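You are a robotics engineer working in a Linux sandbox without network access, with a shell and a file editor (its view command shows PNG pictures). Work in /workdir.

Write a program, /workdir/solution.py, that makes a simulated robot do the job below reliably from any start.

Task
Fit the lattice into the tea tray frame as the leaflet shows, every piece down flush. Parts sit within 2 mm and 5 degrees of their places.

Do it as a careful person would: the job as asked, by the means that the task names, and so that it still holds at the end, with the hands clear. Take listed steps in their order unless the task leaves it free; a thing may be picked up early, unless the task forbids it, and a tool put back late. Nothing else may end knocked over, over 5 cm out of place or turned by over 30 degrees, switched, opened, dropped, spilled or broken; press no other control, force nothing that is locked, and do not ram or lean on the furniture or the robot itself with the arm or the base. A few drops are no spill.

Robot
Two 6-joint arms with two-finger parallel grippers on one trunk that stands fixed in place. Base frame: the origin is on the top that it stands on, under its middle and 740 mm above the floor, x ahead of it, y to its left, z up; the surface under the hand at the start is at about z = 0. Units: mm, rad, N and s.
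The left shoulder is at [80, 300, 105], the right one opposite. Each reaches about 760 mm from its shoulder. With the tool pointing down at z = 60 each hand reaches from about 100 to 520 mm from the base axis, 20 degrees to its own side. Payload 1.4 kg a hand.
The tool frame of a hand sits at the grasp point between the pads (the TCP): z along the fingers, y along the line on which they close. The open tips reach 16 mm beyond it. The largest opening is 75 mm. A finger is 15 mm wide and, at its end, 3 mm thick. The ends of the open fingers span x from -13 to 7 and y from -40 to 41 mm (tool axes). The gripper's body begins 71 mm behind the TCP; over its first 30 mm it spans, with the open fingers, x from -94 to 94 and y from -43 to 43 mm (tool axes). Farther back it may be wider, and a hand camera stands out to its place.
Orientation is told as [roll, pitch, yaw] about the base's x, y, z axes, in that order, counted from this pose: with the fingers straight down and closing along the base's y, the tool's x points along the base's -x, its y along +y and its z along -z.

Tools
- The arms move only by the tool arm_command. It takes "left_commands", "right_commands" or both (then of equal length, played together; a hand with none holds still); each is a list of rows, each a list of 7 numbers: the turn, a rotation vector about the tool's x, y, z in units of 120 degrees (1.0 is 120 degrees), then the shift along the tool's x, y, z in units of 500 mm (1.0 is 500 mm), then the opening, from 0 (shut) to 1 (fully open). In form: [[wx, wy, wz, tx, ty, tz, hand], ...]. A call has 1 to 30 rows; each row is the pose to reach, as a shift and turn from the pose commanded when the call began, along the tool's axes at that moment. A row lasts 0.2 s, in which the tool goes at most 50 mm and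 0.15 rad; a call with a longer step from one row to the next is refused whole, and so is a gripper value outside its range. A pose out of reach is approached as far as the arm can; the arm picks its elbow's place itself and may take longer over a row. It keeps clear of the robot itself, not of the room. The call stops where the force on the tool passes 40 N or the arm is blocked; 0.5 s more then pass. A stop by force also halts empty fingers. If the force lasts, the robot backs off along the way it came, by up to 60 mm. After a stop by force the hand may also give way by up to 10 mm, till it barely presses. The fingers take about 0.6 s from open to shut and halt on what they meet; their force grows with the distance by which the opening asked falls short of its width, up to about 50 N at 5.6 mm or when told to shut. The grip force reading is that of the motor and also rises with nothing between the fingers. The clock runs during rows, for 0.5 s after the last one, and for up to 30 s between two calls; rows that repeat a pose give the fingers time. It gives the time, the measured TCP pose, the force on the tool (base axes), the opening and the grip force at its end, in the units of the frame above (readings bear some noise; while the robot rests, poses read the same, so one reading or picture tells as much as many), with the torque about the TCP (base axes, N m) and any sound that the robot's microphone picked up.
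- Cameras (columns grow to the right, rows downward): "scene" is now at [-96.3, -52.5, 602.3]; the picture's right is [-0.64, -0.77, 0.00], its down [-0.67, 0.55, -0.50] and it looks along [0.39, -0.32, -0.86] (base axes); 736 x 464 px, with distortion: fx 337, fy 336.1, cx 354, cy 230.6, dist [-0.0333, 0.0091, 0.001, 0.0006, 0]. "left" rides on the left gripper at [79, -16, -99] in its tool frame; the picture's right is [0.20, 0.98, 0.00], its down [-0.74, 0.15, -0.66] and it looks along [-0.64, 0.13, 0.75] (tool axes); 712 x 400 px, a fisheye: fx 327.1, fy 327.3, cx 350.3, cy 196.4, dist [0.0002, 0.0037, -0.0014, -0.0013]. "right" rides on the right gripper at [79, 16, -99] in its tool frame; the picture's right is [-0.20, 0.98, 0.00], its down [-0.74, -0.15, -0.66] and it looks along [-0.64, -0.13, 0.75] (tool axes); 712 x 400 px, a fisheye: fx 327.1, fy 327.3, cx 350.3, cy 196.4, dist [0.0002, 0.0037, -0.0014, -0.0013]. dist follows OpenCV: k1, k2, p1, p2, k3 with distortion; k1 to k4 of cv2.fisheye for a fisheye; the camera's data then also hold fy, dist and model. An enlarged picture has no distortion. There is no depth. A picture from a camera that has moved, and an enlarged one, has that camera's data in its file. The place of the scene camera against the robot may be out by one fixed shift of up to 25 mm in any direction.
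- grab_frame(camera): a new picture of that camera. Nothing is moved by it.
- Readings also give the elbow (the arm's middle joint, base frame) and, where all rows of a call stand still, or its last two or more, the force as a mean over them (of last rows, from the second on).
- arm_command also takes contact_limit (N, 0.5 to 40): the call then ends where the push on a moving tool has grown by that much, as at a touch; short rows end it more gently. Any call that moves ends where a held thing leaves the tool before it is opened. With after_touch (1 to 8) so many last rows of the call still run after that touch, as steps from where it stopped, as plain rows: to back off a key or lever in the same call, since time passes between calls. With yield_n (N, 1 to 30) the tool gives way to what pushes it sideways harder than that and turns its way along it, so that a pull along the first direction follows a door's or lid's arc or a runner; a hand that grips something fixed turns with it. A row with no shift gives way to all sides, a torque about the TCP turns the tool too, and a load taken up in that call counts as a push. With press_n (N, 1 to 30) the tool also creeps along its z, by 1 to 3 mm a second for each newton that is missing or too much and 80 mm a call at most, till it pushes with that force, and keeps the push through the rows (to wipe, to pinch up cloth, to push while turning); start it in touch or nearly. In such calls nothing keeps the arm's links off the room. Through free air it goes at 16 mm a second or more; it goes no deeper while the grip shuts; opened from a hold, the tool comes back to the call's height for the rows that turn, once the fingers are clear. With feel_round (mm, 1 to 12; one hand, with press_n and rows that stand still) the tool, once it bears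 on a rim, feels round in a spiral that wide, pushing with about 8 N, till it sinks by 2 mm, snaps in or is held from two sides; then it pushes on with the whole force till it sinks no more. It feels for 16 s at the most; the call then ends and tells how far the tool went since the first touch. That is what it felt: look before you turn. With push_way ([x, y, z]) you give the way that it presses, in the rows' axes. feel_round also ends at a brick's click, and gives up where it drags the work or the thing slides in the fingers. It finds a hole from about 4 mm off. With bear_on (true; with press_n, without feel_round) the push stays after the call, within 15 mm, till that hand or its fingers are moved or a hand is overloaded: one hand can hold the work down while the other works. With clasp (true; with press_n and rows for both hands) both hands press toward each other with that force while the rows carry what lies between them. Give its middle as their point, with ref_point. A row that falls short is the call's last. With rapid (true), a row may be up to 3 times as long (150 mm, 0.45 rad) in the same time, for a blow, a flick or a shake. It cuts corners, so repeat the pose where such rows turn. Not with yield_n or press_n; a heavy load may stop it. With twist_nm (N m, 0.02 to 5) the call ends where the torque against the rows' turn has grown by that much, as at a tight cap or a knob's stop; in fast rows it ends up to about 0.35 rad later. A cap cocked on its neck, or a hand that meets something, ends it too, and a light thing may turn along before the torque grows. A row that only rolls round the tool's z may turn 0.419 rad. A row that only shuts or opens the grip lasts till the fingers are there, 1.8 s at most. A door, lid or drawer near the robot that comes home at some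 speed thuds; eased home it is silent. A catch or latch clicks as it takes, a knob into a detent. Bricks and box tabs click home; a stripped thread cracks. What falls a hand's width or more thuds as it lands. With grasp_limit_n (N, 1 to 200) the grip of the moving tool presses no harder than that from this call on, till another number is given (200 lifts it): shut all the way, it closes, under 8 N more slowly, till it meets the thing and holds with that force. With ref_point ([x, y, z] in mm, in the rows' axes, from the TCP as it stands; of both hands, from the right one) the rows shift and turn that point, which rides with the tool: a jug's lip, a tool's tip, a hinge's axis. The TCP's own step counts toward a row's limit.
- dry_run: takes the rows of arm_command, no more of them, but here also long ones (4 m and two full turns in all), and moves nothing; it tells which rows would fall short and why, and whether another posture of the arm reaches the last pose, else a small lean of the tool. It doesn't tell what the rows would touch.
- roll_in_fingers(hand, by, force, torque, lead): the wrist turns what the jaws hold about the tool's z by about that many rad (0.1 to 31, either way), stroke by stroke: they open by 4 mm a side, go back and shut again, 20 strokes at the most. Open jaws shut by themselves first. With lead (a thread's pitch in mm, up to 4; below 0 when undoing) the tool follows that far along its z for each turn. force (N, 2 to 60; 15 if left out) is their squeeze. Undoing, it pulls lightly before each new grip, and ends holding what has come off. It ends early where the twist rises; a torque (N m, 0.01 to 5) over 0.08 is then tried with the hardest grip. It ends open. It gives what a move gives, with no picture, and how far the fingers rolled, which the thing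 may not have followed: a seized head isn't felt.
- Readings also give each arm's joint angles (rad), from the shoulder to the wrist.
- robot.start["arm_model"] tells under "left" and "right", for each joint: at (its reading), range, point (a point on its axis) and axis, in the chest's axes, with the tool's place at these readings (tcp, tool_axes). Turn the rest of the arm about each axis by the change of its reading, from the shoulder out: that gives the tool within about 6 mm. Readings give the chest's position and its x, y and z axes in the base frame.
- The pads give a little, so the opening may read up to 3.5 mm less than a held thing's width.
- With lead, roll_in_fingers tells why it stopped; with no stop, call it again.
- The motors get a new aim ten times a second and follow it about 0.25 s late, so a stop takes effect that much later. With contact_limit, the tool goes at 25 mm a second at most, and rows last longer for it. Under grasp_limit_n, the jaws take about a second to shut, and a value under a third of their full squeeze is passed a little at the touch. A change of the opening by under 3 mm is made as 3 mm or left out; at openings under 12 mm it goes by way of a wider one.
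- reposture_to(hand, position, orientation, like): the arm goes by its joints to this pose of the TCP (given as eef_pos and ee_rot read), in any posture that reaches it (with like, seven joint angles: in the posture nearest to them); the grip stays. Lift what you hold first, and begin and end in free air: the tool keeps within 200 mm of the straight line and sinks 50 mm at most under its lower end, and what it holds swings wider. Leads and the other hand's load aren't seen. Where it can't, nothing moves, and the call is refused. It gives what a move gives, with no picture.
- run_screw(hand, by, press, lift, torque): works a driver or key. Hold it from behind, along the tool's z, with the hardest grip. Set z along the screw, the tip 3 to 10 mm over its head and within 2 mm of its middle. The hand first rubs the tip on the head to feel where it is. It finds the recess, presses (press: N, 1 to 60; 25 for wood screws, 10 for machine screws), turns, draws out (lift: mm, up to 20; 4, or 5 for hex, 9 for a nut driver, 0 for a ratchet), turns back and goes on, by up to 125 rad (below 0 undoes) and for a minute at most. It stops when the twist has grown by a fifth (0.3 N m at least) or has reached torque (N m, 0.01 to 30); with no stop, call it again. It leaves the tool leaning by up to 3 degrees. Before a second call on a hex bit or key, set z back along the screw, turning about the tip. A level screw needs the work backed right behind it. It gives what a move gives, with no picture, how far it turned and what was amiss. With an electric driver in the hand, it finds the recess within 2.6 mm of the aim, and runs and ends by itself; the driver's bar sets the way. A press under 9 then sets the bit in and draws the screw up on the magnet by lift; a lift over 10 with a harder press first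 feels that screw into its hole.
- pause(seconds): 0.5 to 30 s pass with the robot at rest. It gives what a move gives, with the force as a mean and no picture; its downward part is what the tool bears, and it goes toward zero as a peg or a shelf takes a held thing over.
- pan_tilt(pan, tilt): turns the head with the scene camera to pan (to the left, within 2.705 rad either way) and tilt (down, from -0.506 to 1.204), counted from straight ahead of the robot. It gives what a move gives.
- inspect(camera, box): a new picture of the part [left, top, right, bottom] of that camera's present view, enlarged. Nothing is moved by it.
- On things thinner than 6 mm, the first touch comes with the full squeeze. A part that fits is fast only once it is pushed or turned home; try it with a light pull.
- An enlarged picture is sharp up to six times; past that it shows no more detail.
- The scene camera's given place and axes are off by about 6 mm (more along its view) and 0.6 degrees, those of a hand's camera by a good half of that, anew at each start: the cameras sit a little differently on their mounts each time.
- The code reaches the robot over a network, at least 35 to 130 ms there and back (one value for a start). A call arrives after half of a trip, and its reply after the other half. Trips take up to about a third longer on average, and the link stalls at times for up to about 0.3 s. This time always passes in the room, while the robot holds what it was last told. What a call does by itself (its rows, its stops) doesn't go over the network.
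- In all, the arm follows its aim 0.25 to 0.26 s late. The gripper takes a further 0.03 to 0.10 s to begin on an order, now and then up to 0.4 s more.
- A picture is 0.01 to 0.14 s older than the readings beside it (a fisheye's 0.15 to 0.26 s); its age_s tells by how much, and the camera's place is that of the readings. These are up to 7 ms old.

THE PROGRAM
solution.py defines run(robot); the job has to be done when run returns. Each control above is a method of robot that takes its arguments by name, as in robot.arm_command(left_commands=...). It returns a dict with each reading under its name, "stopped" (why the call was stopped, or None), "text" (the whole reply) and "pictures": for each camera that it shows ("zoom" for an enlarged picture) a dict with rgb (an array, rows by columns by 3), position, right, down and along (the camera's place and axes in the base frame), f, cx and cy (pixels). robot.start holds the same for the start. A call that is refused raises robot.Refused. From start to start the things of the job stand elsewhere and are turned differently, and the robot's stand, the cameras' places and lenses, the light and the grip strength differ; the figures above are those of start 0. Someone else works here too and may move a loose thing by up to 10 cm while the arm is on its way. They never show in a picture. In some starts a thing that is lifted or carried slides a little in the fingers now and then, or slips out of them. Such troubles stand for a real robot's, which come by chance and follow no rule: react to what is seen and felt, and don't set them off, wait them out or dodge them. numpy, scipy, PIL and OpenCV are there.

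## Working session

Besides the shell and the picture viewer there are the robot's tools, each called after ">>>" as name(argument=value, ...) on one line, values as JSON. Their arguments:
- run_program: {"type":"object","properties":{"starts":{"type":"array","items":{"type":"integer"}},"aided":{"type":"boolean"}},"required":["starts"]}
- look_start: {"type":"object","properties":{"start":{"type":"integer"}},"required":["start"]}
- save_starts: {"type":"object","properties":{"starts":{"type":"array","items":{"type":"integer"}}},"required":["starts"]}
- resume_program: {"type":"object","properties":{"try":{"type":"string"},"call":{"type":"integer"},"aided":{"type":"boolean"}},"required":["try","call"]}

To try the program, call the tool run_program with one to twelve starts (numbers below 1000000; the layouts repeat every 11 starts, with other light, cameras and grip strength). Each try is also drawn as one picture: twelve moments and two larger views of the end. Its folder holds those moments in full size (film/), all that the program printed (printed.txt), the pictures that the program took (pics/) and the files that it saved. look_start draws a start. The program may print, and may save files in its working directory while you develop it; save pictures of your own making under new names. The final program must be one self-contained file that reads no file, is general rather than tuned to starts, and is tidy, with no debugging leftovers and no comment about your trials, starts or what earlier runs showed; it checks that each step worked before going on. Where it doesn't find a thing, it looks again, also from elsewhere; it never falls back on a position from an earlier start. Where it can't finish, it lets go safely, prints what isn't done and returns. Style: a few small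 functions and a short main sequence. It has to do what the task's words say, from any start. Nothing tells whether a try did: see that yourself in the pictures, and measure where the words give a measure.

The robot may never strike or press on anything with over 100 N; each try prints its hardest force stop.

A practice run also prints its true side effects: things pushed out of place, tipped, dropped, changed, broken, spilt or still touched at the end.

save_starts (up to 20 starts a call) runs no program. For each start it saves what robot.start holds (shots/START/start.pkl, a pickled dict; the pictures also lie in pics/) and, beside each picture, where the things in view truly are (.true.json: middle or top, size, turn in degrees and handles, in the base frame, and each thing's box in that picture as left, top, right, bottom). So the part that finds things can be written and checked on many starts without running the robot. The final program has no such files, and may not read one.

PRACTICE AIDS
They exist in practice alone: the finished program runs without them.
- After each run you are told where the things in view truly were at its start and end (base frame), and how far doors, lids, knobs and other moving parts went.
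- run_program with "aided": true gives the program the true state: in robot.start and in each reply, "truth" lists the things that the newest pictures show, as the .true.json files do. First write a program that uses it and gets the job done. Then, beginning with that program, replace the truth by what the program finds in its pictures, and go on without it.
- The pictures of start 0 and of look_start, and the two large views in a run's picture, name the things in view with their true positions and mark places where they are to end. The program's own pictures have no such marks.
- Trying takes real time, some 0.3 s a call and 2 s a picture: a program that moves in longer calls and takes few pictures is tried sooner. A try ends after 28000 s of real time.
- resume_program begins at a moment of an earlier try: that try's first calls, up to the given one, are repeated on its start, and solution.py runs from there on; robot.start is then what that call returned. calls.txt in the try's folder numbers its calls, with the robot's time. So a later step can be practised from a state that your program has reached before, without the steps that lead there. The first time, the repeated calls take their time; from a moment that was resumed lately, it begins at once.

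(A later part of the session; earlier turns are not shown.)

```bash
cd /workdir/runs/018_start3; cut -c1-210 out.txt | head -150
```

```text
  46.9 cal [7, 13] [ 323.22 -294.17   32.  ] [ 0.33  0.52  0.37 -1.52 -0.45  3.54  0.41 -0.32  1.45 -0.41] [ 2.13 -1.54 -1.82]
  46.9 survey 14 w(161,-406,16 yaw20 p14 r-0) frame (320,-300,32 yaw-0 p0 r0)
  46.9  plan sides tool (255,-51,33 yaw-0 p0 r0) open 27.0 cost 2.2 dry 0
  68.8  see 0 maple (280,-51,18 yaw-0 p0 r0) -> (280,-50,19 yaw-0 p0 r0) 0.96 -> (280,-50,18 yaw-0 p0 r0) TRUE [280 -50  18] yaw0 tilt0
  68.8  plan sides tool (255,-50,33 yaw-0 p0 r0) open 27.0 cost 2.2 dry 0
  77.6  held w 8.0 [ 26.13   0.   -13.61   0.     0.1    0.  ]
  84.9  hover 1 err [-0.88 -0.6  32.2   0.13 -0.2   0.31] held [ 26.75   0.09 -13.89   0.12  -0.12   0.15] (np.float64(0.92), 131) (np.float64(1.0), 391)
  88.4  hover 2 err [ 0.69 -0.65 24.32 -0.07  0.17 -0.27] held [ 26.85   0.1  -13.96   0.23  -0.21   0.16] (np.float64(0.89), 131) (np.float64(1.0), 375)
  91.6  lined [-0.24  0.23 20.03 -0.06 -0.06  0.01]
 105.5  seat 3 ends [0.13 0.34] (np.float64(1.0), 140) (np.float64(0.99), 357) TRUE [ 371 -300   23] yaw-90 tilt0
 105.5 DONE maple 1 real 91
 105.5  plan sides tool (256,-6,33 yaw-0 p0 r0) open 27.0 cost 2.2 dry 0
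 112.2  see 4 maple (281,-6,18 yaw-0 p0 r0) -> (281,-5,18 yaw-0 p0 r0) 0.96 -> (280,-5,18 yaw-0 p0 r0) TRUE [280  -5  18] yaw0 tilt0
 112.2  plan sides tool (255,-5,33 yaw-0 p0 r0) open 27.0 cost 2.2 dry 0
 120.9  held w 8.0 [ 26.12   0.   -13.26   0.    -0.01   0.  ]
 129.2  hover 5 err [ 1.54 -1.14 31.    0.13  0.1  -0.27] held [ 27.08   0.07 -13.6    0.25  -0.19   0.15] (np.float64(0.91), 129) (np.float64(1.0), 459)
 132.5  hover 6 err [-0.27 -0.24 23.73  0.    0.2   0.25] held [ 27.03   0.09 -13.62   0.31  -0.08   0.13] (np.float64(0.92), 129) (np.float64(1.0), 446)
 135.7  lined [-0.33  0.27 20.2   0.06  0.1   0.02]
 149.4  seat 7 ends [0.22 0.44] (np.float64(1.0), 142) (np.float64(1.0), 414) TRUE [ 320 -300   23] yaw-90 tilt0
 149.4 DONE maple 2 real 122
 149.4  plan sides tool (335,38,33 yaw2 p0 r0) open 27.0 cost 2.2 dry 0
 155.0  see 8 maple (360,39,18 yaw2 p0 r0) -> (361,40,18 yaw2 p-0 r0) 0.96 -> (360,40,18 yaw2 p0 r-0) TRUE [360  40  18] yaw-178 tilt0
 155.0  plan sides tool (334,39,33 yaw2 p0 r0) open 27.0 cost 2.2 dry 0
 163.0  held w 8.0 [ 25.54   0.   -13.79   0.    -0.05   0.  ]
 171.2  hover 9 err [ 0.35 -0.92 33.81  0.18 -0.35  0.19] held [ 26.85   0.07 -14.06   0.09  -0.42   0.13] (np.float64(0.87), 132) (np.float64(1.0), 523)
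 174.9  hover 10 err [ 0.35 -0.41 25.08 -0.48 -0.05 -0.25] held [ 26.84   0.11 -13.97   0.13  -0.47   0.14] (np.float64(0.89), 132) (np.float64(1.0), 504)
 178.2  lined [-0.3   0.07 20.51 -0.02  0.02  0.1 ]
 191.9  seat 11 ends [0.57 0.77] (np.float64(1.0), 142) (np.float64(1.0), 467) TRUE [ 269 -300   23] yaw90 tilt0
 191.9 DONE maple 3 real 150
 191.9  plan sides tool (255,-641,33 yaw-0 p-0 r0) open 27.0 cost 2.2 dry 1
 198.9  see 12 padauk (280,-641,18 yaw-0 p-0 r0) -> (280,-641,18 yaw-0 p0 r0) 0.94 -> (280,-641,18 yaw-0 p0 r0) TRUE [ 280 -640   18] yaw0 tilt0
 198.9  plan sides tool (255,-641,33 yaw-0 p0 r0) open 27.0 cost 2.2 dry 0
 205.9  held w 8.0 [ 25.58   0.   -13.72   0.    -0.2    0.  ]
 212.9  hover 13 err [ 0.14 -1.13 32.08 -0.05  0.54 -0.12] held [ 26.42   0.09 -13.86   0.12  -0.1    0.14] (np.float64(0.91), 91) (np.float64(1.0), 611)
 216.5  hover 14 err [-0.27  0.48 25.06 -0.18  0.01 -0.13] held [ 26.58   0.11 -14.03   0.19  -0.23   0.15] (np.float64(0.87), 91) (np.float64(1.0), 594)
 219.8  lined [ 0.05 -0.41 20.77  0.09  0.02 -0.13]
 232.5  seat 15 ends [0.86 0.19] (np.float64(0.93), 82) (np.float64(1.0), 660) TRUE [ 320 -249   23] yaw0 tilt0
 232.5 DONE padauk 4 real 180
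 232.5  plan sides tool (255,-550,33 yaw-0 p-0 r0) open 27.0 cost 2.2 dry 1
 236.8  see 16 padauk (281,-550,18 yaw-0 p-0 r0) -> (280,-552,18 yaw-0 p0 r0) 0.94 -> (280,-551,18 yaw-0 p-0 r-0) TRUE [ 280 -550   18] yaw0 tilt0
 236.8  plan sides tool (254,-551,33 yaw-0 p-0 r0) open 27.0 cost 2.2 dry 0
 243.7  held w 8.0 [ 24.65   0.   -14.7    0.     0.05   0.  ]
 249.4  hover 17 err [ 1.78  1.31 32.85 -0.18  0.03  0.25] held [ 25.73   0.13 -14.84  -0.04   0.2    0.05] (np.float64(0.81), 91) (np.float64(1.0), 683)
 252.9  hover 18 err [-0.4  -0.33 24.99  0.11  0.22 -0.19] held [ 26.02   0.12 -14.83  -0.03   0.27   0.02] (np.float64(0.82), 90) (np.float64(1.0), 664)
 256.2  lined [ 0.55 -0.6  20.74 -0.01 -0.07  0.21]
 269.3  seat 19 ends [-0.08  0.08] (np.float64(0.96), 82) (np.float64(0.99), 703) TRUE [ 320 -300   23] yaw0 tilt0
 269.3 DONE padauk 5 real 207
 269.3  plan sides tool (256,-596,33 yaw-0 p-0 r-0) open 27.0 cost 2.2 dry 1
 273.4  see 20 padauk (281,-596,18 yaw180 p0 r0) -> (281,-596,18 yaw180 p0 r-0) 0.95 -> (281,-596,18 yaw180 p-0 r-0) TRUE [ 280 -595   18] yaw0 tilt0
 273.4  plan sides tool (256,-596,33 yaw-0 p0 r0) open 27.0 cost 2.2 dry 0
 281.3  held w 8.0 [ 25.94   0.   -13.31   0.    -0.06   0.  ]
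 286.9  hover 21 err [-0.81  0.66 31.76 -0.21  0.1   0.19] held [ 26.06   0.01 -13.46  -0.14  -0.09  -0.01] (np.float64(0.83), 90) (np.float64(1.0), 772)
 290.4  hover 22 err [-0.42 -0.18 24.46 -0.04 -0.13 -0.11] held [ 25.85   0.04 -13.48  -0.24  -0.02   0.  ] (np.float64(0.83), 89) (np.float64(1.0), 749)
 293.7  lined [ 0.39  0.74 19.32 -0.04 -0.07  0.  ]
 306.4  seat 23 ends [-0.29  0.57] (np.float64(0.99), 80) (np.float64(1.0), 751) TRUE [ 320 -351   23] yaw0 tilt0
 306.4 DONE padauk 6 real 235
 306.4  plan sides tool (296,-460,33 yaw-0 p0 r0) open 27.0 cost 2.2 dry 1
 310.1  see 24 walnut (296,-460,18 yaw180 p-0 r0) -> (295,-462,18 yaw-180 p0 r0) 0.8 -> (295,-461,18 yaw180 p0 r0) TRUE [ 295 -460   18] yaw0 tilt0
 310.1  plan sides tool (295,-461,33 yaw-0 p-0 r-0) open 27.0 cost 2.2 dry 0
 319.6  held w 8.0 [  0.14   0.   -13.66   0.    -0.08   0.  ]
 326.1  hover 25 err [ 0.3  -0.06 33.77 -0.24  0.03  0.03] held [ -0.36   0.16 -13.38  -0.15   0.18   0.04] (np.float64(0.76), 133) (np.float64(1.0), 824)
 329.6  hover 26 err [-1.42  0.52 24.09 -0.02  0.2  -0.21] held [ -0.21   0.16 -13.49  -0.28   0.02   0.02] (np.float64(0.66), 133) (np.float64(1.0), 819)
 332.8  lined [-0.22 -0.49 19.59 -0.24 -0.1   0.19]
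 341.5  seat 27 ends [-0.02  0.28] (np.float64(0.84), 80) (np.float64(1.0), 881) TRUE [ 397 -275   23] yaw-45 tilt0
 341.5 DONE walnut 7 real 264
 341.5  plan sides tool (205,-505,33 yaw-180 p-0 r0) open 27.0 cost 2.2 dry 1
 349.4  see 28 walnut (205,-505,18 yaw-180 p-0 r0) -> (203,-506,18 yaw179 p-0 r0) 0.88 -> (205,-505,18 yaw-180 p-0 r0) TRUE [ 205 -505   18] yaw0 tilt0
 349.4  plan sides tool (205,-505,33 yaw-180 p-0 r0) open 27.0 cost 2.2 dry 1
 357.9  held w 8.0 [  0.35   0.   -14.67   0.    -0.1    0.  ]
 373.7  hover 29 err [ 0.09 -0.01 32.39  0.02 -0.11  0.46] held [  0.09   0.16 -14.24  -0.05  -0.26   0.1 ] (np.float64(0.8), 132) (np.float64(1.0), 710)
 377.2  hover 30 err [ -4.25   0.7   23.56   0.15 -13.63   0.15] held [ -3.46  -0.12 -16.8   -0.09 -14.05   0.37] (np.float64(0.69), 147) (np.float64(0.99), 698)
 380.9  lined [ 0.19 -0.89 22.46 -0.11 -0.27  0.12]
 383.9  ON LATTICE
 386.4  held? True (np.float64(0.64), 140) [ -6.27  -0.29 -19.47  -0.5  -14.81   0.78] 31
 386.4  rest (325,-526,35 yaw18 p-15 r0) piece (314,-530,18 yaw19 p-0 r-0)
 396.1  plan sides tool (315,-530,36 yaw19 p-0 r0) open 27.2 cost 2.2 dry 0
 400.0  see 32 walnut (315,-530,21 yaw19 p-0 r-1) -> (321,-528,18 yaw17 p0 r0) 0.89 -> (321,-528,18 yaw17 p0 r0) TRUE [ 320 -528   18] yaw-162 tilt0
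 400.0  plan sides tool (321,-529,33 yaw17 p0 r0) open 27.0 cost 2.2 dry 0
 408.9  held w 8.0 [  0.23   0.   -12.99   0.     0.08   0.  ]
 414.1  held? False (np.float64(0.51), 183) [-16.74   0.4  -10.3   -0.    -7.32   0.36] 33
 414.1  rest (314,-529,31 yaw-41 p0 r0) piece (314,-530,18 yaw-41 p-0 r0)
 424.4  plan sides tool (314,-530,33 yaw-42 p-0 r0) open 27.0 cost 2.2 dry 0
 428.3  see 34 walnut (314,-530,18 yaw-42 p-0 r0) -> (315,-529,18 yaw-42 p-0 r0) 0.89 -> (315,-529,18 yaw-42 p-0 r0) TRUE [ 314 -527   18] yaw139 tilt0
 428.3  plan sides tool (315,-529,33 yaw-42 p-0 r0) open 27.0 cost 2.2 dry 0
 436.3  held w 8.0 [  0.84   0.   -13.64   0.    -0.14   0.  ]
 443.6  hover 35 err [-1.45  0.3  33.68  0.03 -0.15  0.04] held [ -0.25   0.18 -13.27  -0.11  -0.42   0.05] (np.float64(0.76), 132) (np.float64(1.0), 715)
 447.3  hover 36 err [ 0.72 -0.38 25.79 -0.2   0.03  0.11] held [ -0.56   0.27 -12.75  -0.18  -0.39   0.14] (np.float64(0.7), 133) (np.float64(1.0), 695)
 450.6  lined [ 0.23 -0.28 19.78  0.08  0.05 -0.01]
 458.5  seat 37 ends [-0.88 -1.77] (np.float64(0.84), 80) (np.float64(0.99), 651) TRUE [ 396 -325   23] yaw-135 tilt0
 458.5  PRESS
 469.0  seat 38 ends [-0.68 -1.63] (np.float64(0.81), 80) (np.float64(0.98), 652) TRUE [ 396 -325   23] yaw-135 tilt0
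 469.0  PRESS
 479.4  seat 39 ends [-0.54 -1.3 ] (np.float64(0.81), 80) (np.float64(0.99), 658) TRUE [ 396 -325   23] yaw-135 tilt0
 479.4 DONE walnut 8 real 376
 479.4  plan sides tool (295,-95,33 yaw-0 p-1 r0) open 27.0 cost 2.2 dry 0
 485.4  see 40 walnut (295,-95,18 yaw-0 p-1 r0) -> (297,-95,18 yaw-0 p-0 r-0) 0.89 -> (296,-95,18 yaw-0 p0 r0) TRUE [295 -95  18] yaw0 tilt0
 485.4  plan sides tool (296,-95,33 yaw-0 p0 r0) open 27.0 cost 2.2 dry 0
 493.0  held w 8.0 [  0.61   0.   -13.75   0.    -0.27   0.  ]
 499.1  held? False (np.float64(0.46), 158) [-14.18  -0.07 -14.04   0.09 -12.46   0.72] 41
 499.1  rest (235,10,32 yaw60 p0 r0) piece (236,11,18 yaw60 p0 r0)
 511.8  plan sides tool (236,12,33 yaw61 p0 r0) open 27.0 cost 2.2 dry 0
 515.5  see 42 walnut (236,12,18 yaw61 p0 r-0) -> (236,13,18 yaw61 p0 r0) 0.88 -> (236,13,18 yaw61 p0 r0) TRUE [235  11  18] yaw61 tilt0
 515.5  plan sides tool (236,13,33 yaw61 p0 r0) open 27.0 cost 2.2 dry 0
 524.5  held w 8.0 [  0.76   0.   -13.3    0.    -0.28   0.  ]
 532.9  held? False (np.float64(0.38), 176) [-14.03  -1.24 -10.91   0.16 -10.02  -0.07] 43
 532.9  rest (235,10,31 yaw60 p0 r0) piece (236,11,18 yaw60 p0 r0)
 544.3  plan sides tool (236,11,32 yaw60 p0 r0) open 27.1 cost 2.2 dry 0
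 548.1  see 44 walnut (236,11,17 yaw60 p0 r-0) -> (236,10,18 yaw60 p0 r0) 0.88 -> (236,10,18 yaw60 p0 r0) TRUE [234   9  18] yaw60 tilt0
 548.1  plan sides tool (236,10,33 yaw60 p0 r0) open 27.0 cost 2.2 dry 0
 557.0  held w 8.0 [ -1.08   0.   -14.14   0.    -0.     0.  ]
 565.3  held? False (np.float64(0.39), 189) [-17.03   0.17 -17.06  -0.53 -10.13  -0.83] 45
 565.3  rest (236,12,32 yaw60 p0 r0) piece (236,11,18 yaw60 p0 r0)
 577.0  plan sides tool (236,11,32 yaw61 p-0 r0) open 27.0 cost 2.2 dry 0
 580.8  see 46 walnut (236,11,17 yaw61 p-0 r-0) -> (236,11,18 yaw60 p0 r0) 0.88 -> (236,11,18 yaw60 p0 r0) TRUE [234  10  18] yaw61 tilt0
 580.8  plan sides tool (236,11,33 yaw60 p0 r0) open 27.0 cost 2.2 dry 0
 588.7  held w 8.0 [  0.91   0.   -14.5    0.    -0.27   0.  ]
 595.1  held? False (np.float64(0.41), 188) [-17.49   0.   -14.53   0.15  -8.07   0.15] 47
 595.1  rest (235,10,33 yaw60 p0 r0) piece (236,11,18 yaw60 p0 r0)
 607.7  plan sides tool (236,11,33 yaw60 p1 r0) open 27.0 cost 2.2 dry 0
 611.5  see 48 walnut (236,11,18 yaw60 p1 r-0) -> (237,11,18 yaw60 p0 r0) 0.88 -> (237,11,18 yaw60 p0 r0) TRUE [235  10  18] yaw60 tilt0
 611.5  plan sides tool (237,11,33 yaw60 p0 r0) open 27.0 cost 2.2 dry 0
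 620.4  held w 8.0 [  0.56   0.   -13.02   0.    -0.09   0.  ]
 628.6  held? False (np.float64(0.43), 161) [-15.56   0.21 -13.73  -0.3  -17.34  -0.02] 49
 628.6  rest (235,10,31 yaw60 p0 r0) piece (236,11,18 yaw60 p0 r0)
 641.0  plan sides tool (236,12,33 yaw60 p0 r0) open 27.0 cost 2.2 dry 0
 644.8  see 50 walnut (236,12,18 yaw60 p0 r-0) -> (236,11,18 yaw60 p-0 r0) 0.87 -> (236,11,18 yaw60 p-0 r0) TRUE [234  10  18] yaw60 tilt0
 644.8  plan sides tool (236,11,33 yaw60 p-0 r0) open 27.0 cost 2.2 dry 0
 653.7  held w 8.0 [  0.45   0.   -14.13   0.    -0.02   0.  ]
 661.0  held? False (np.float64(0.36), 166) [-16.18   0.13 -14.04   0.04  -8.33  -0.29] 51
 661.0  rest (235,10,32 yaw60 p0 r0) piece (236,11,18 yaw60 p0 r0)
 671.8  plan sides tool (237,11,32 yaw60 p-0 r0) open 27.0 cost 2.2 dry 0
 675.6  see 52 walnut (237,11,17 yaw60 p-0 r0) -> (237,11,18 yaw60 p-0 r-0) 0.88 -> (237,11,18 yaw60 p-0 r-0) TRUE [235  10  18] yaw60 tilt0
 675.6  plan sides tool (237,11,33 yaw60 p-0 r0) open 27.0 cost 2.2 dry 0
 682.5  held w 8.0 [  0.72   0.   -13.91   0.    -0.19   0.  ]
 690.8  held? False (np.float64(0.36), 184) [-16.08   0.15 -14.88  -0.11  -9.73  -0.39] 53
 690.8  rest (235,10,32 yaw60 p0 r0) piece (236,11,18 yaw60 p0 r0)
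 703.1  plan sides tool (236,12,33 yaw60 p1 r0) open 27.0 cost 2.2 dry 0
 706.9  see 54 walnut (237,12,18 yaw60 p1 r0) -> (237,12,18 yaw60 p-0 r0) 0.88 -> (237,12,18 yaw60 p-0 r0) TRUE [235  10  18] yaw60 tilt0
 706.9  plan sides tool (237,12,33 yaw60 p-0 r0) open 27.0 cost 2.2 dry 0
 715.9  held w 8.0 [ -0.03   0.   -13.92   0.    -0.13   0.  ]
 724.1  hover 55 err [-2.68  0.24 31.65  0.33 -0.31  0.24] held [ -1.95   0.05 -14.28   0.04  -0.35  -0.03] (np.float64(0.65), 138) (np.float64(0.98), 836)
 727.8  held? False (np.float64(0.41), 225) [-34.97   0.53 -14.05  -0.09 -14.47   0.2 ] 56
 727.8  rest (237,12,32 yaw60 p0 r0) piece (236,11,18 yaw60 p0 r0)
 740.4  plan sides tool (236,12,33 yaw60 p0 r0) open 27.0 cost 2.2 dry 0
 744.1  see 57 walnut (236,12,18 yaw60 p0 r0) -> (237,14,18 yaw60 p-0 r0) 0.88 -> (237,14,18 yaw60 p-0 r0) TRUE [236  12  18] yaw60 tilt0
 744.1  plan sides tool (237,14,33 yaw60 p-0 r0) open 27.0 cost 2.2 dry 0
 751.8  held w 8.0 [ -0.85   0.   -14.28   0.    -0.04   0.  ]
 760.1  held? False (np.float64(0.53), 183) [-15.43  -0.02 -14.62   0.03  -8.89   0.9 ] 58
 760.1  rest (236,11,32 yaw60 p0 r0) piece (236,11,18 yaw60 p0 r0)
 772.7  plan sides tool (237,11,33 yaw60 p0 r0) open 27.0 cost 2.2 dry 0
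```

```bash
cd /workdir && wc -l dev/p*.py && cat dev/p1_geom.py dev/p2_view.py
```

```text
  232 dev/p1_geom.py
  142 dev/p2_view.py
  244 dev/p3_arm.py
  173 dev/p4_find.py
  138 dev/p5_plan.py
  384 dev/p6_job.py
 1313 total
"""Fits the lattice into the tea tray frame: maple strips, padauk strips, far diagonals, near diagonals.

Lengths are in mm and angles in rad. A pose is a 4 x 4 matrix. A piece's x runs along it and its z is up when it stands.
"""
from itertools import product

import cv2
import numpy as np
from scipy.optimize import least_squares
from scipy.spatial import ConvexHull
from scipy.spatial.transform import Rotation

BOARD = 9.0                                  # top of the job board above the table
OUTER, INNER, RIM = 113.5, 97.5, 23.0        # the frame: half widths and height
SLOT_DEPTH, SLOT_WIDTH, PITCH = 6.0, 9.6, 51.0
WIDTH, HEIGHT = 9.0, 18.0                    # section of every piece
LENGTH = {"maple": 206.0, "padauk": 206.0, "walnut": 58.2}
HALF = {kind: np.array([size - 4 * (kind == "walnut"), WIDTH, HEIGHT]) / 2 for kind, size in LENGTH.items()}
OPEN, TIP = 75.0, 16.0                       # widest grip; fingertips beyond the TCP
DOWN = np.diag([-1.0, 1.0, -1.0, 1.0])       # the tool with its fingers straight down
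DEG = np.pi / 180


# ---------------------------------------------------------------- poses and shapes

def pose(shift=(0, 0, 0), turn=(0, 0, 0)):
    T = np.eye(4)
    T[:3, :3], T[:3, 3] = Rotation.from_rotvec(turn).as_matrix(), shift
    return T


def six(T):
    """Shift and rotation vector of a pose."""
    return np.r_[T[:3, 3], Rotation.from_matrix(T[:3, :3]).as_rotvec()]


def unsix(x):
    return pose(x[:3], x[3:6])


inv = np.linalg.inv


def apply(T, points):
    return np.asarray(points, float) @ T[:3, :3].T + T[:3, 3]


def unit(v):
    return v / (np.linalg.norm(v, axis=-1, keepdims=True) + 1e-12)


def heading(T):
    return np.arctan2(T[1, 0], T[0, 0])


def carry_over(T):
    """Takes a small motion told in a frame to the same motion told in the frame's parent."""
    R, A = T[:3, :3], np.zeros((6, 6))
    A[:3, :3] = A[3:, 3:] = R
    A[:3, 3:] = np.cross(T[:3, 3], R.T).T
    return A


def spread(*sigmas):
    """Covariance of a pose from three shifts (mm) and three turns (degrees)."""
    return np.diag((np.array(sigmas) * [1, 1, 1, DEG, DEG, DEG]) ** 2)


def hull(points):
    """The half spaces of a convex solid."""
    return np.unique(ConvexHull(points).equations.round(6), axis=0)


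def corners(low, high):
    return np.array([[x, y, z] for x in (low[0], high[0]) for y in (low[1], high[1]) for z in (low[2], high[2])], float)


def ring(points):
    return list(zip(points, np.roll(points, -1, axis=0)))


class Shape:
    """Points along a thing's edges with their directions, and the convex solids that it is made of."""

    def __init__(self, edges, solids, step=1.5):
        self.edges, points, along = edges, [], []
        for a, b in edges:
            size = np.linalg.norm(np.subtract(b, a))
            if size > 3:
                f = np.linspace(1.2 / size, 1 - 1.2 / size, max(3, min(int(size / step), 60)))
                points.append(np.outer(1 - f, a) + np.outer(f, b))
                along.append(np.tile(unit(np.subtract(b, a)), (len(f), 1)))
        self.points, self.along = np.vstack(points), np.vstack(along)
        self.corners = np.vstack(solids)
        self.solids = [hull(s) for s in solids]


def strip_shape(notch_side):
    """A strip with its three notches in the top (1) or the bottom (-1)."""
    end, w, h, gap, bevel = LENGTH["maple"] / 2, WIDTH / 2, HEIGHT / 2, SLOT_WIDTH / 2, 0.8
    stops = [-end] + [k * PITCH + s * gap for k in (-1, 0, 1) for s in (-1, 1)] + [end]
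    side = [(end, bevel - h), (end - bevel, -h), (bevel - end, -h), (-end, bevel - h)]
    solids = [corners((-end, -w, -h), (end, w, 0))]
    for a, b in zip(stops[::2], stops[1::2]):
        side += [(a, 0)] * (a > -end) + [(a, h - bevel), (a + bevel, h), (b - bevel, h), (b, h - bevel)] + [(b, 0)] * (b < end)
        solids.append(corners((a, -w, -1), (b, w, h)))
    flip = np.array([1, 1, notch_side])
    left, right = (np.array([(x, y, z) for x, z in side]) * flip for y in (w, -w))
    across = [(a, b) for a, b in zip(left, right) if abs(a[2]) < h]
    return Shape(ring(left) + ring(right) + across, [s * flip for s in solids])


def diagonal_shape():
    """A bar with pointed ends, bevelled round its top and bottom."""
    def outline(inset, z):
        end, w = LENGTH["walnut"] / 2 - inset * np.sqrt(2), WIDTH / 2 - inset
        return np.array([(end, 0, z), (end - w, w, z), (w - end, w, z), (-end, 0, z), (w - end, -w, z), (end - w, -w, z)])
    h = HEIGHT / 2
    top, bottom = outline(0, h - 1), outline(0, 1 - h)
    return Shape(ring(top) + ring(bottom) + list(zip(top, bottom)),
                 [np.vstack([top, bottom, outline(1, h), outline(1, -h)])], step=1.0)


def frame_shape(strips=()):
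    """The edges in the plane of the frame's top, which holds its origin, with strips at these poses in it."""
    gap, edges, walls = SLOT_WIDTH / 2, [], []
    stops = [-INNER] + [k * PITCH + s * gap for k in (-1, 0, 1) for s in (-1, 1)] + [INNER]
    spans = list(zip(stops[::2], stops[1::2]))
    for quarter in range(4):
        Q = pose(turn=(0, 0, quarter * np.pi / 2))
        side = [[(OUTER, -OUTER, 0), (OUTER, OUTER, 0)]] + [[(INNER, a, 0), (INNER, b, 0)] for a, b in spans]
        for y in (-PITCH, 0, PITCH):
            if not any(abs(apply(inv(T) @ Q, (INNER, y, 0))[1]) < 1 for T in strips):
                slot = [(INNER + x, y + s * gap, 0) for x, s in ((0, -1), (SLOT_DEPTH, -1), (SLOT_DEPTH, 1), (0, 1))]
                side += list(zip(slot, slot[1:]))
        edges += list(apply(Q, side))
        walls.append(apply(Q, corners((INNER + SLOT_DEPTH, -OUTER, -RIM), (OUTER, OUTER, 0))))
    for T in strips:
        edges += list(apply(T, [[(x, s * WIDTH / 2, HEIGHT / 2) for x in span] for span in spans for s in (-1, 1)]))
    return Shape(edges, walls, step=2.5)


SHAPES = {"maple": strip_shape(1), "padauk": strip_shape(-1), "walnut": diagonal_shape(), "frame": frame_shape()}
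TOPS = {kind: Shape([(a, b) for a, b in SHAPES[kind].edges if min(a[2], b[2]) > HEIGHT / 2 - 1.1], [SHAPES[kind].corners])
        for kind in LENGTH}


FINGER = [(TIP, -7, 3), (0, -15, 6.5), (-10, -25, 9), (-40, -60, 21), (-62, -92, 24)]    # z, rear edge's x, thickness


def gripper_parts(opening):
    """Corner points of the convex parts of the fingers and the gripper's body, in the tool's frame."""
    parts = [corners((-94, -46, -110), (12, 46, -62))]
    for side in (-1, 1):
        cuts = [[(x, side * (opening / 2 + y), z) for x in (rear, 6 - z / 16) for y in (0, thick)]
                for z, rear, thick in FINGER]
        parts += [np.array(a + b) for a, b in zip(cuts, cuts[1:])]
    return parts


def gripper_skin(opening):
    """Points on those faces of the gripper and its camera that may touch something, in the tool's frame."""
    z = np.array([16, 14, 12, 9, 6, 3, 0, -4, -8, -14, -20, -28, -36, -45, -54, -62])
    rear, thick = (np.interp(-z, [-cut[0] for cut in FINGER], [cut[k] for cut in FINGER]) for k in (1, 2))
    fingers = [np.c_[rear + f * (6 - z / 16 - rear), side * (opening / 2 + outer * thick), z]
               for f, side, outer in product(np.linspace(0, 1, 5), (-1, 1), (0, 1))]
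    body = list(product(np.linspace(-94, 12, 9), np.linspace(-46, 46, 9), [-66]))
    return np.vstack(fingers + [body, corners((62, 0, -114), (94, 32, -84))])


def hidden(points, eye, solids, margin=0.0):
    """Which of the points cannot be seen from the eye; the solids are grown by the margin."""
    blocked = np.zeros(len(points), bool)
    for planes in solids:
        start = planes[:, :3] @ eye + planes[:, 3] - margin
        rate = (points - eye) @ planes[:, :3].T
        t = -start / np.where(abs(rate) < 1e-9, 1e-9, rate)
        enter = np.where(rate <= -1e-9, t, 0).max(1)
        leave = np.where(rate > -1e-9, t, 1).min(1)
        blocked |= enter < np.minimum(leave, 1)
    return blocked


def box_faces(half, spacing):
    """Points spread over a box's faces, and the outward area that each of them stands for."""
    points, areas = [], []
    for axis in range(3):
        long, short = sorted({0, 1, 2} - {axis}, key=lambda k: -half[k])
        area = 4 * half[long] * half[short]
        k = np.arange(int(area / spacing ** 2) + 4)
        for side in (-1, 1):
            face = np.full((len(k), 3), float(side))
            face[:, long], face[:, short] = (2 * k + 1) / len(k) - 1, 2 * ((k * 0.618034 + 0.31) % 1) - 1
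            points.append(face * half)
            areas.append(np.tile(np.eye(3)[axis] * side * area / len(k), (len(k), 1)))
    return np.vstack(points), np.vstack(areas)


class Block:
    """An upright box that stands on the table."""

    def __init__(self, T, half_length, half_width, top):
        self.T, self.half, self.top = pose((*T[:2, 3], 0), (0, 0, heading(T))), np.array([half_length, half_width]), top

    def own(self, points):
        return (points[..., :2] - self.T[:2, 3]) @ self.T[:2, :2]

    def beyond(self, points):
        """How far points lie outside the block, seen from above."""
        return (abs(self.own(points)) - self.half).max(-1)


class Piece:
    """A piece that is not fitted yet, with the views that show it where it is."""

    def __init__(self, kind, T, views=()):
        self.kind, self.T, self.views = kind, T, list(views)

    def unrolled(self):
        """Its pose turned about its length till z is as high as can be, and its width and height in that pose."""
        across = unit(np.cross((0, 0, 1), self.T[:3, 0]))
        T = self.T.copy()
        T[:3, 1], T[:3, 2] = across, np.cross(T[:3, 0], across)
        return (T, *np.ptp(apply(inv(T) @ self.T, SHAPES[self.kind].corners), axis=0)[1:])

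    def upright(self):
        return abs(self.T[2, 1]) < 0.3

    def block(self):
        level = pose(self.T[:3, 3], (0, 0, heading(self.T)))
        x, y, z = apply(inv(level) @ self.T, SHAPES[self.kind].corners).max(0)
        return Block(level, x, y, self.T[2, 3] + z)


# ---------------------------------------------------------------- pictures

class View:
    """A picture with its camera; `told` is the camera's pose as the robot tells it."""

    def __init__(self, picture):
        self.rgb = np.asarray(picture["rgb"], np.float32)
        self.model, self.dist = picture.get("model"), np.asarray(picture.get("dist", np.zeros(5)), float)
        self.focal = np.array([picture["f"], picture.get("fy", picture["f"])])
        self.middle = np.array([picture["cx"], picture["cy"]])
        self.told = np.eye(4)
        axes = np.c_[picture["right"], picture["down"], picture["along"]]
        self.told[:3, :3], self.told[:3, 3] = Rotation.from_matrix(axes).as_matrix(), picture["position"]
        self.camera = self.told
        self.covers = []                     # (pose in the camera's frame, solids) of what stands in the way
        r, g, b = np.moveaxis(cv2.GaussianBlur(self.rgb, (0, 0), 0.6), 2, 0)
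        self.tones = np.dstack([(r + g + b) / 3, r - g, g - b])

    def pixels(self, points):
        """Where points of the camera's frame show."""
        x, y, z = np.moveaxis(points, -1, 0)
        k = self.dist
        if self.model == "fisheye":
            r = np.hypot(x, y) + 1e-9
            angle = np.arctan2(r, z)
            scale = angle * np.polyval([k[3], k[2], k[1], k[0], 1], angle ** 2) / r
            x, y = x * scale, y * scale
        else:
            x, y = x / np.maximum(z, 1), y / np.maximum(z, 1)
            r2 = np.minimum(x * x + y * y, 2.5)
            scale = np.polyval([k[4], k[1], k[0], 1], r2)
            x, y = (x * scale + 2 * k[2] * x * y + k[3] * (r2 + 2 * x * x),
                    y * scale + 2 * k[3] * x * y + k[2] * (r2 + 2 * y * y))
        return np.stack([x, y], -1) * self.focal + self.middle

    def rays(self, pixels):
        """Unit directions, in the camera's frame, of pixels."""
        flat = ((np.asarray(pixels, float) - self.middle) / self.focal).reshape(-1, 1, 2)
        undo = cv2.fisheye.undistortPoints if self.model == "fisheye" else cv2.undistortPoints
        flat = undo(flat, np.eye(3), self.dist).reshape(-1, 2)
        return unit(np.c_[flat, np.ones(len(flat))])

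    def inside(self, pixels, margin=3):
        size = np.array(self.rgb.shape[1::-1])
        ok = ((pixels >= margin) & (pixels <= size - 1 - margin)).all(-1)
        if self.model == "fisheye":
            ok &= np.linalg.norm(pixels - self.middle, axis=-1) < 0.48 * size[0] - margin
        return ok

    def shows(self, points):
        """Which points of the camera's frame lie in the picture with nothing known in front of them."""
        ok = self.inside(self.pixels(points)) & (points[:, 2] > 10)
        for T, solids, margin in self.covers:
            back = inv(T)
            ok[ok] = ~hidden(apply(back, points[ok]), back[:3, 3], solids, margin)
        return ok


def sample(image, pixels):
    return cv2.remap(image, pixels.astype(np.float32), None, cv2.INTER_LINEAR, borderMode=cv2.BORDER_REPLICATE)


def edge_profiles(view, shape, T, reach, step):
    """For a shape's edge points in sight: how their pixels move with its pose, and the contrast across each edge."""
    points = apply(T, shape.points)
    ok = view.shows(points)
    ok[ok] = ~hidden(shape.points[ok], inv(T)[:3, 3], shape.solids, -0.12)
    if ok.sum() < 12:
        return None
    own, points = shape.points[ok], points[ok]
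    at = view.pixels(points)
    slope = np.stack([view.pixels(points + 0.01 * axis) - at for axis in T[:3, :3].T], -1) / 0.01
    along = unit(np.einsum("nij,nj->ni", slope, shape.along[ok]))
    across = np.c_[-along[:, 1], along[:, 0]]
    gain = np.einsum("ni,nij->nj", across, slope)
    offsets = np.arange(-reach - 1, reach + 1.01, step)
    line = at[:, None] + offsets[None, :, None] * across[:, None]
    tones = sum(sample(view.tones, line + k * along[:, None]) for k in (-1.2, 0, 1.2)) / 3
    k = int(round(1 / step))
    contrast = np.linalg.norm(tones[:, 2 * k:] - tones[:, :-2 * k], axis=-1) * view.inside(line[:, k:-k], 1)
    return np.c_[gain, np.cross(own, gain)], offsets[k:-k], contrast, ok


def search_edges(view, shape, T, guess, cov, rng):
    """The pose near T, within the doubt about the guess, that lays the most edge points on edges."""
    root = np.linalg.cholesky(cov)
    found = edge_profiles(view, shape, T, 70, 1.0)
    if found is None:
        return T
    keep = rng.permutation(len(found[0]))[:350]
    J, offsets, contrast = found[0][keep] @ root, found[1], found[2][keep]
    worth = np.minimum(contrast / 25, 1).astype(np.float32)
    here = np.linalg.solve(root, six(inv(guess) @ T))
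    tries = np.vstack([np.zeros(6), rng.normal(size=(2500, 6)) * 1.2 - here])
    rows = np.arange(len(J))
    blur = max(1.0, np.sqrt(np.median((J ** 2).sum(1))) / 3)
    for _ in range(14):
        grown = cv2.dilate(worth, np.ones((1, 2 * int(blur / 2) + 1)))
        soft = cv2.GaussianBlur(grown, (0, 0), blur / 2 + 0.3, sigmaY=0.01)
        at = np.clip(np.rint(tries @ J.T - offsets[0]), 0, len(offsets) - 1).astype(int)
        score = soft[rows, at].mean(1) - 0.003 * ((tries + here) ** 2).sum(1)
        best = tries[np.argsort(-score)[:60]]
        shake = np.linalg.cholesky(inv(np.eye(6) + J.T @ J / (len(J) * blur ** 2)))
        tries = np.vstack([best, np.repeat(best, 12, 0) + rng.normal(size=(720, 6)) @ shake.T * 0.7])
        blur = max(1.0, blur * 0.8)
    return T @ unsix(root @ best[0])


class Fit:
    """A shape's pose in a camera's frame, its covariance, and the share of its edge points that lie on edges."""

    def __init__(self, T, cov, share=0.0, count=0):
        self.T, self.cov, self.share, self.count = T, cov, share, count


def fit_edges(view, shape, guess, cov, searches=1):
    """Fits a shape to the picture, from a guess of its pose in the camera's frame with that covariance."""
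    T, rng, prior = guess, np.random.default_rng(0), inv(cov)
    for _ in range(searches):
        T = search_edges(view, shape, T, guess, cov, rng)
    for reach in (4, 3, 2, 2):
        found = edge_profiles(view, shape, T, reach + 2, 0.25)
        if found is None:
            return Fit(guess, cov)
        J, offsets, contrast, _ = found
        peak = np.pad((contrast[:, 1:-1] >= contrast[:, :-2]) & (contrast[:, 1:-1] > contrast[:, 2:]), ((0, 0), (1, 1)))
        rated = peak * contrast * np.exp(-0.5 * (offsets / reach) ** 2) * (abs(offsets) <= reach + 1)
        best = rated.argmax(1)
        strength = (peak * contrast)[np.arange(len(J)), best]
        near = np.exp(-0.5 * (offsets - offsets[best, None]) ** 2 / 0.8 ** 2) * contrast ** 2 + 1e-9
        seen = near @ offsets / near.sum(1)
        trust = np.clip((strength - 4) / 14, 0, 1)
        here, x = six(inv(guess) @ T), np.zeros(6)
        for _ in range(5):
            weight = trust / (1 + ((seen - J @ x) / (0.2 * reach)) ** 2) ** 2
            info = prior + (J.T * weight) @ J
            x = np.linalg.solve(info, J.T @ (weight * seen) - prior @ here)
        T = T @ unsix(x)
    on_edge = (abs(seen - J @ x) < 1.0) & (strength > 7)
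    return Fit(T, inv(info), on_edge.mean(), len(J))
```

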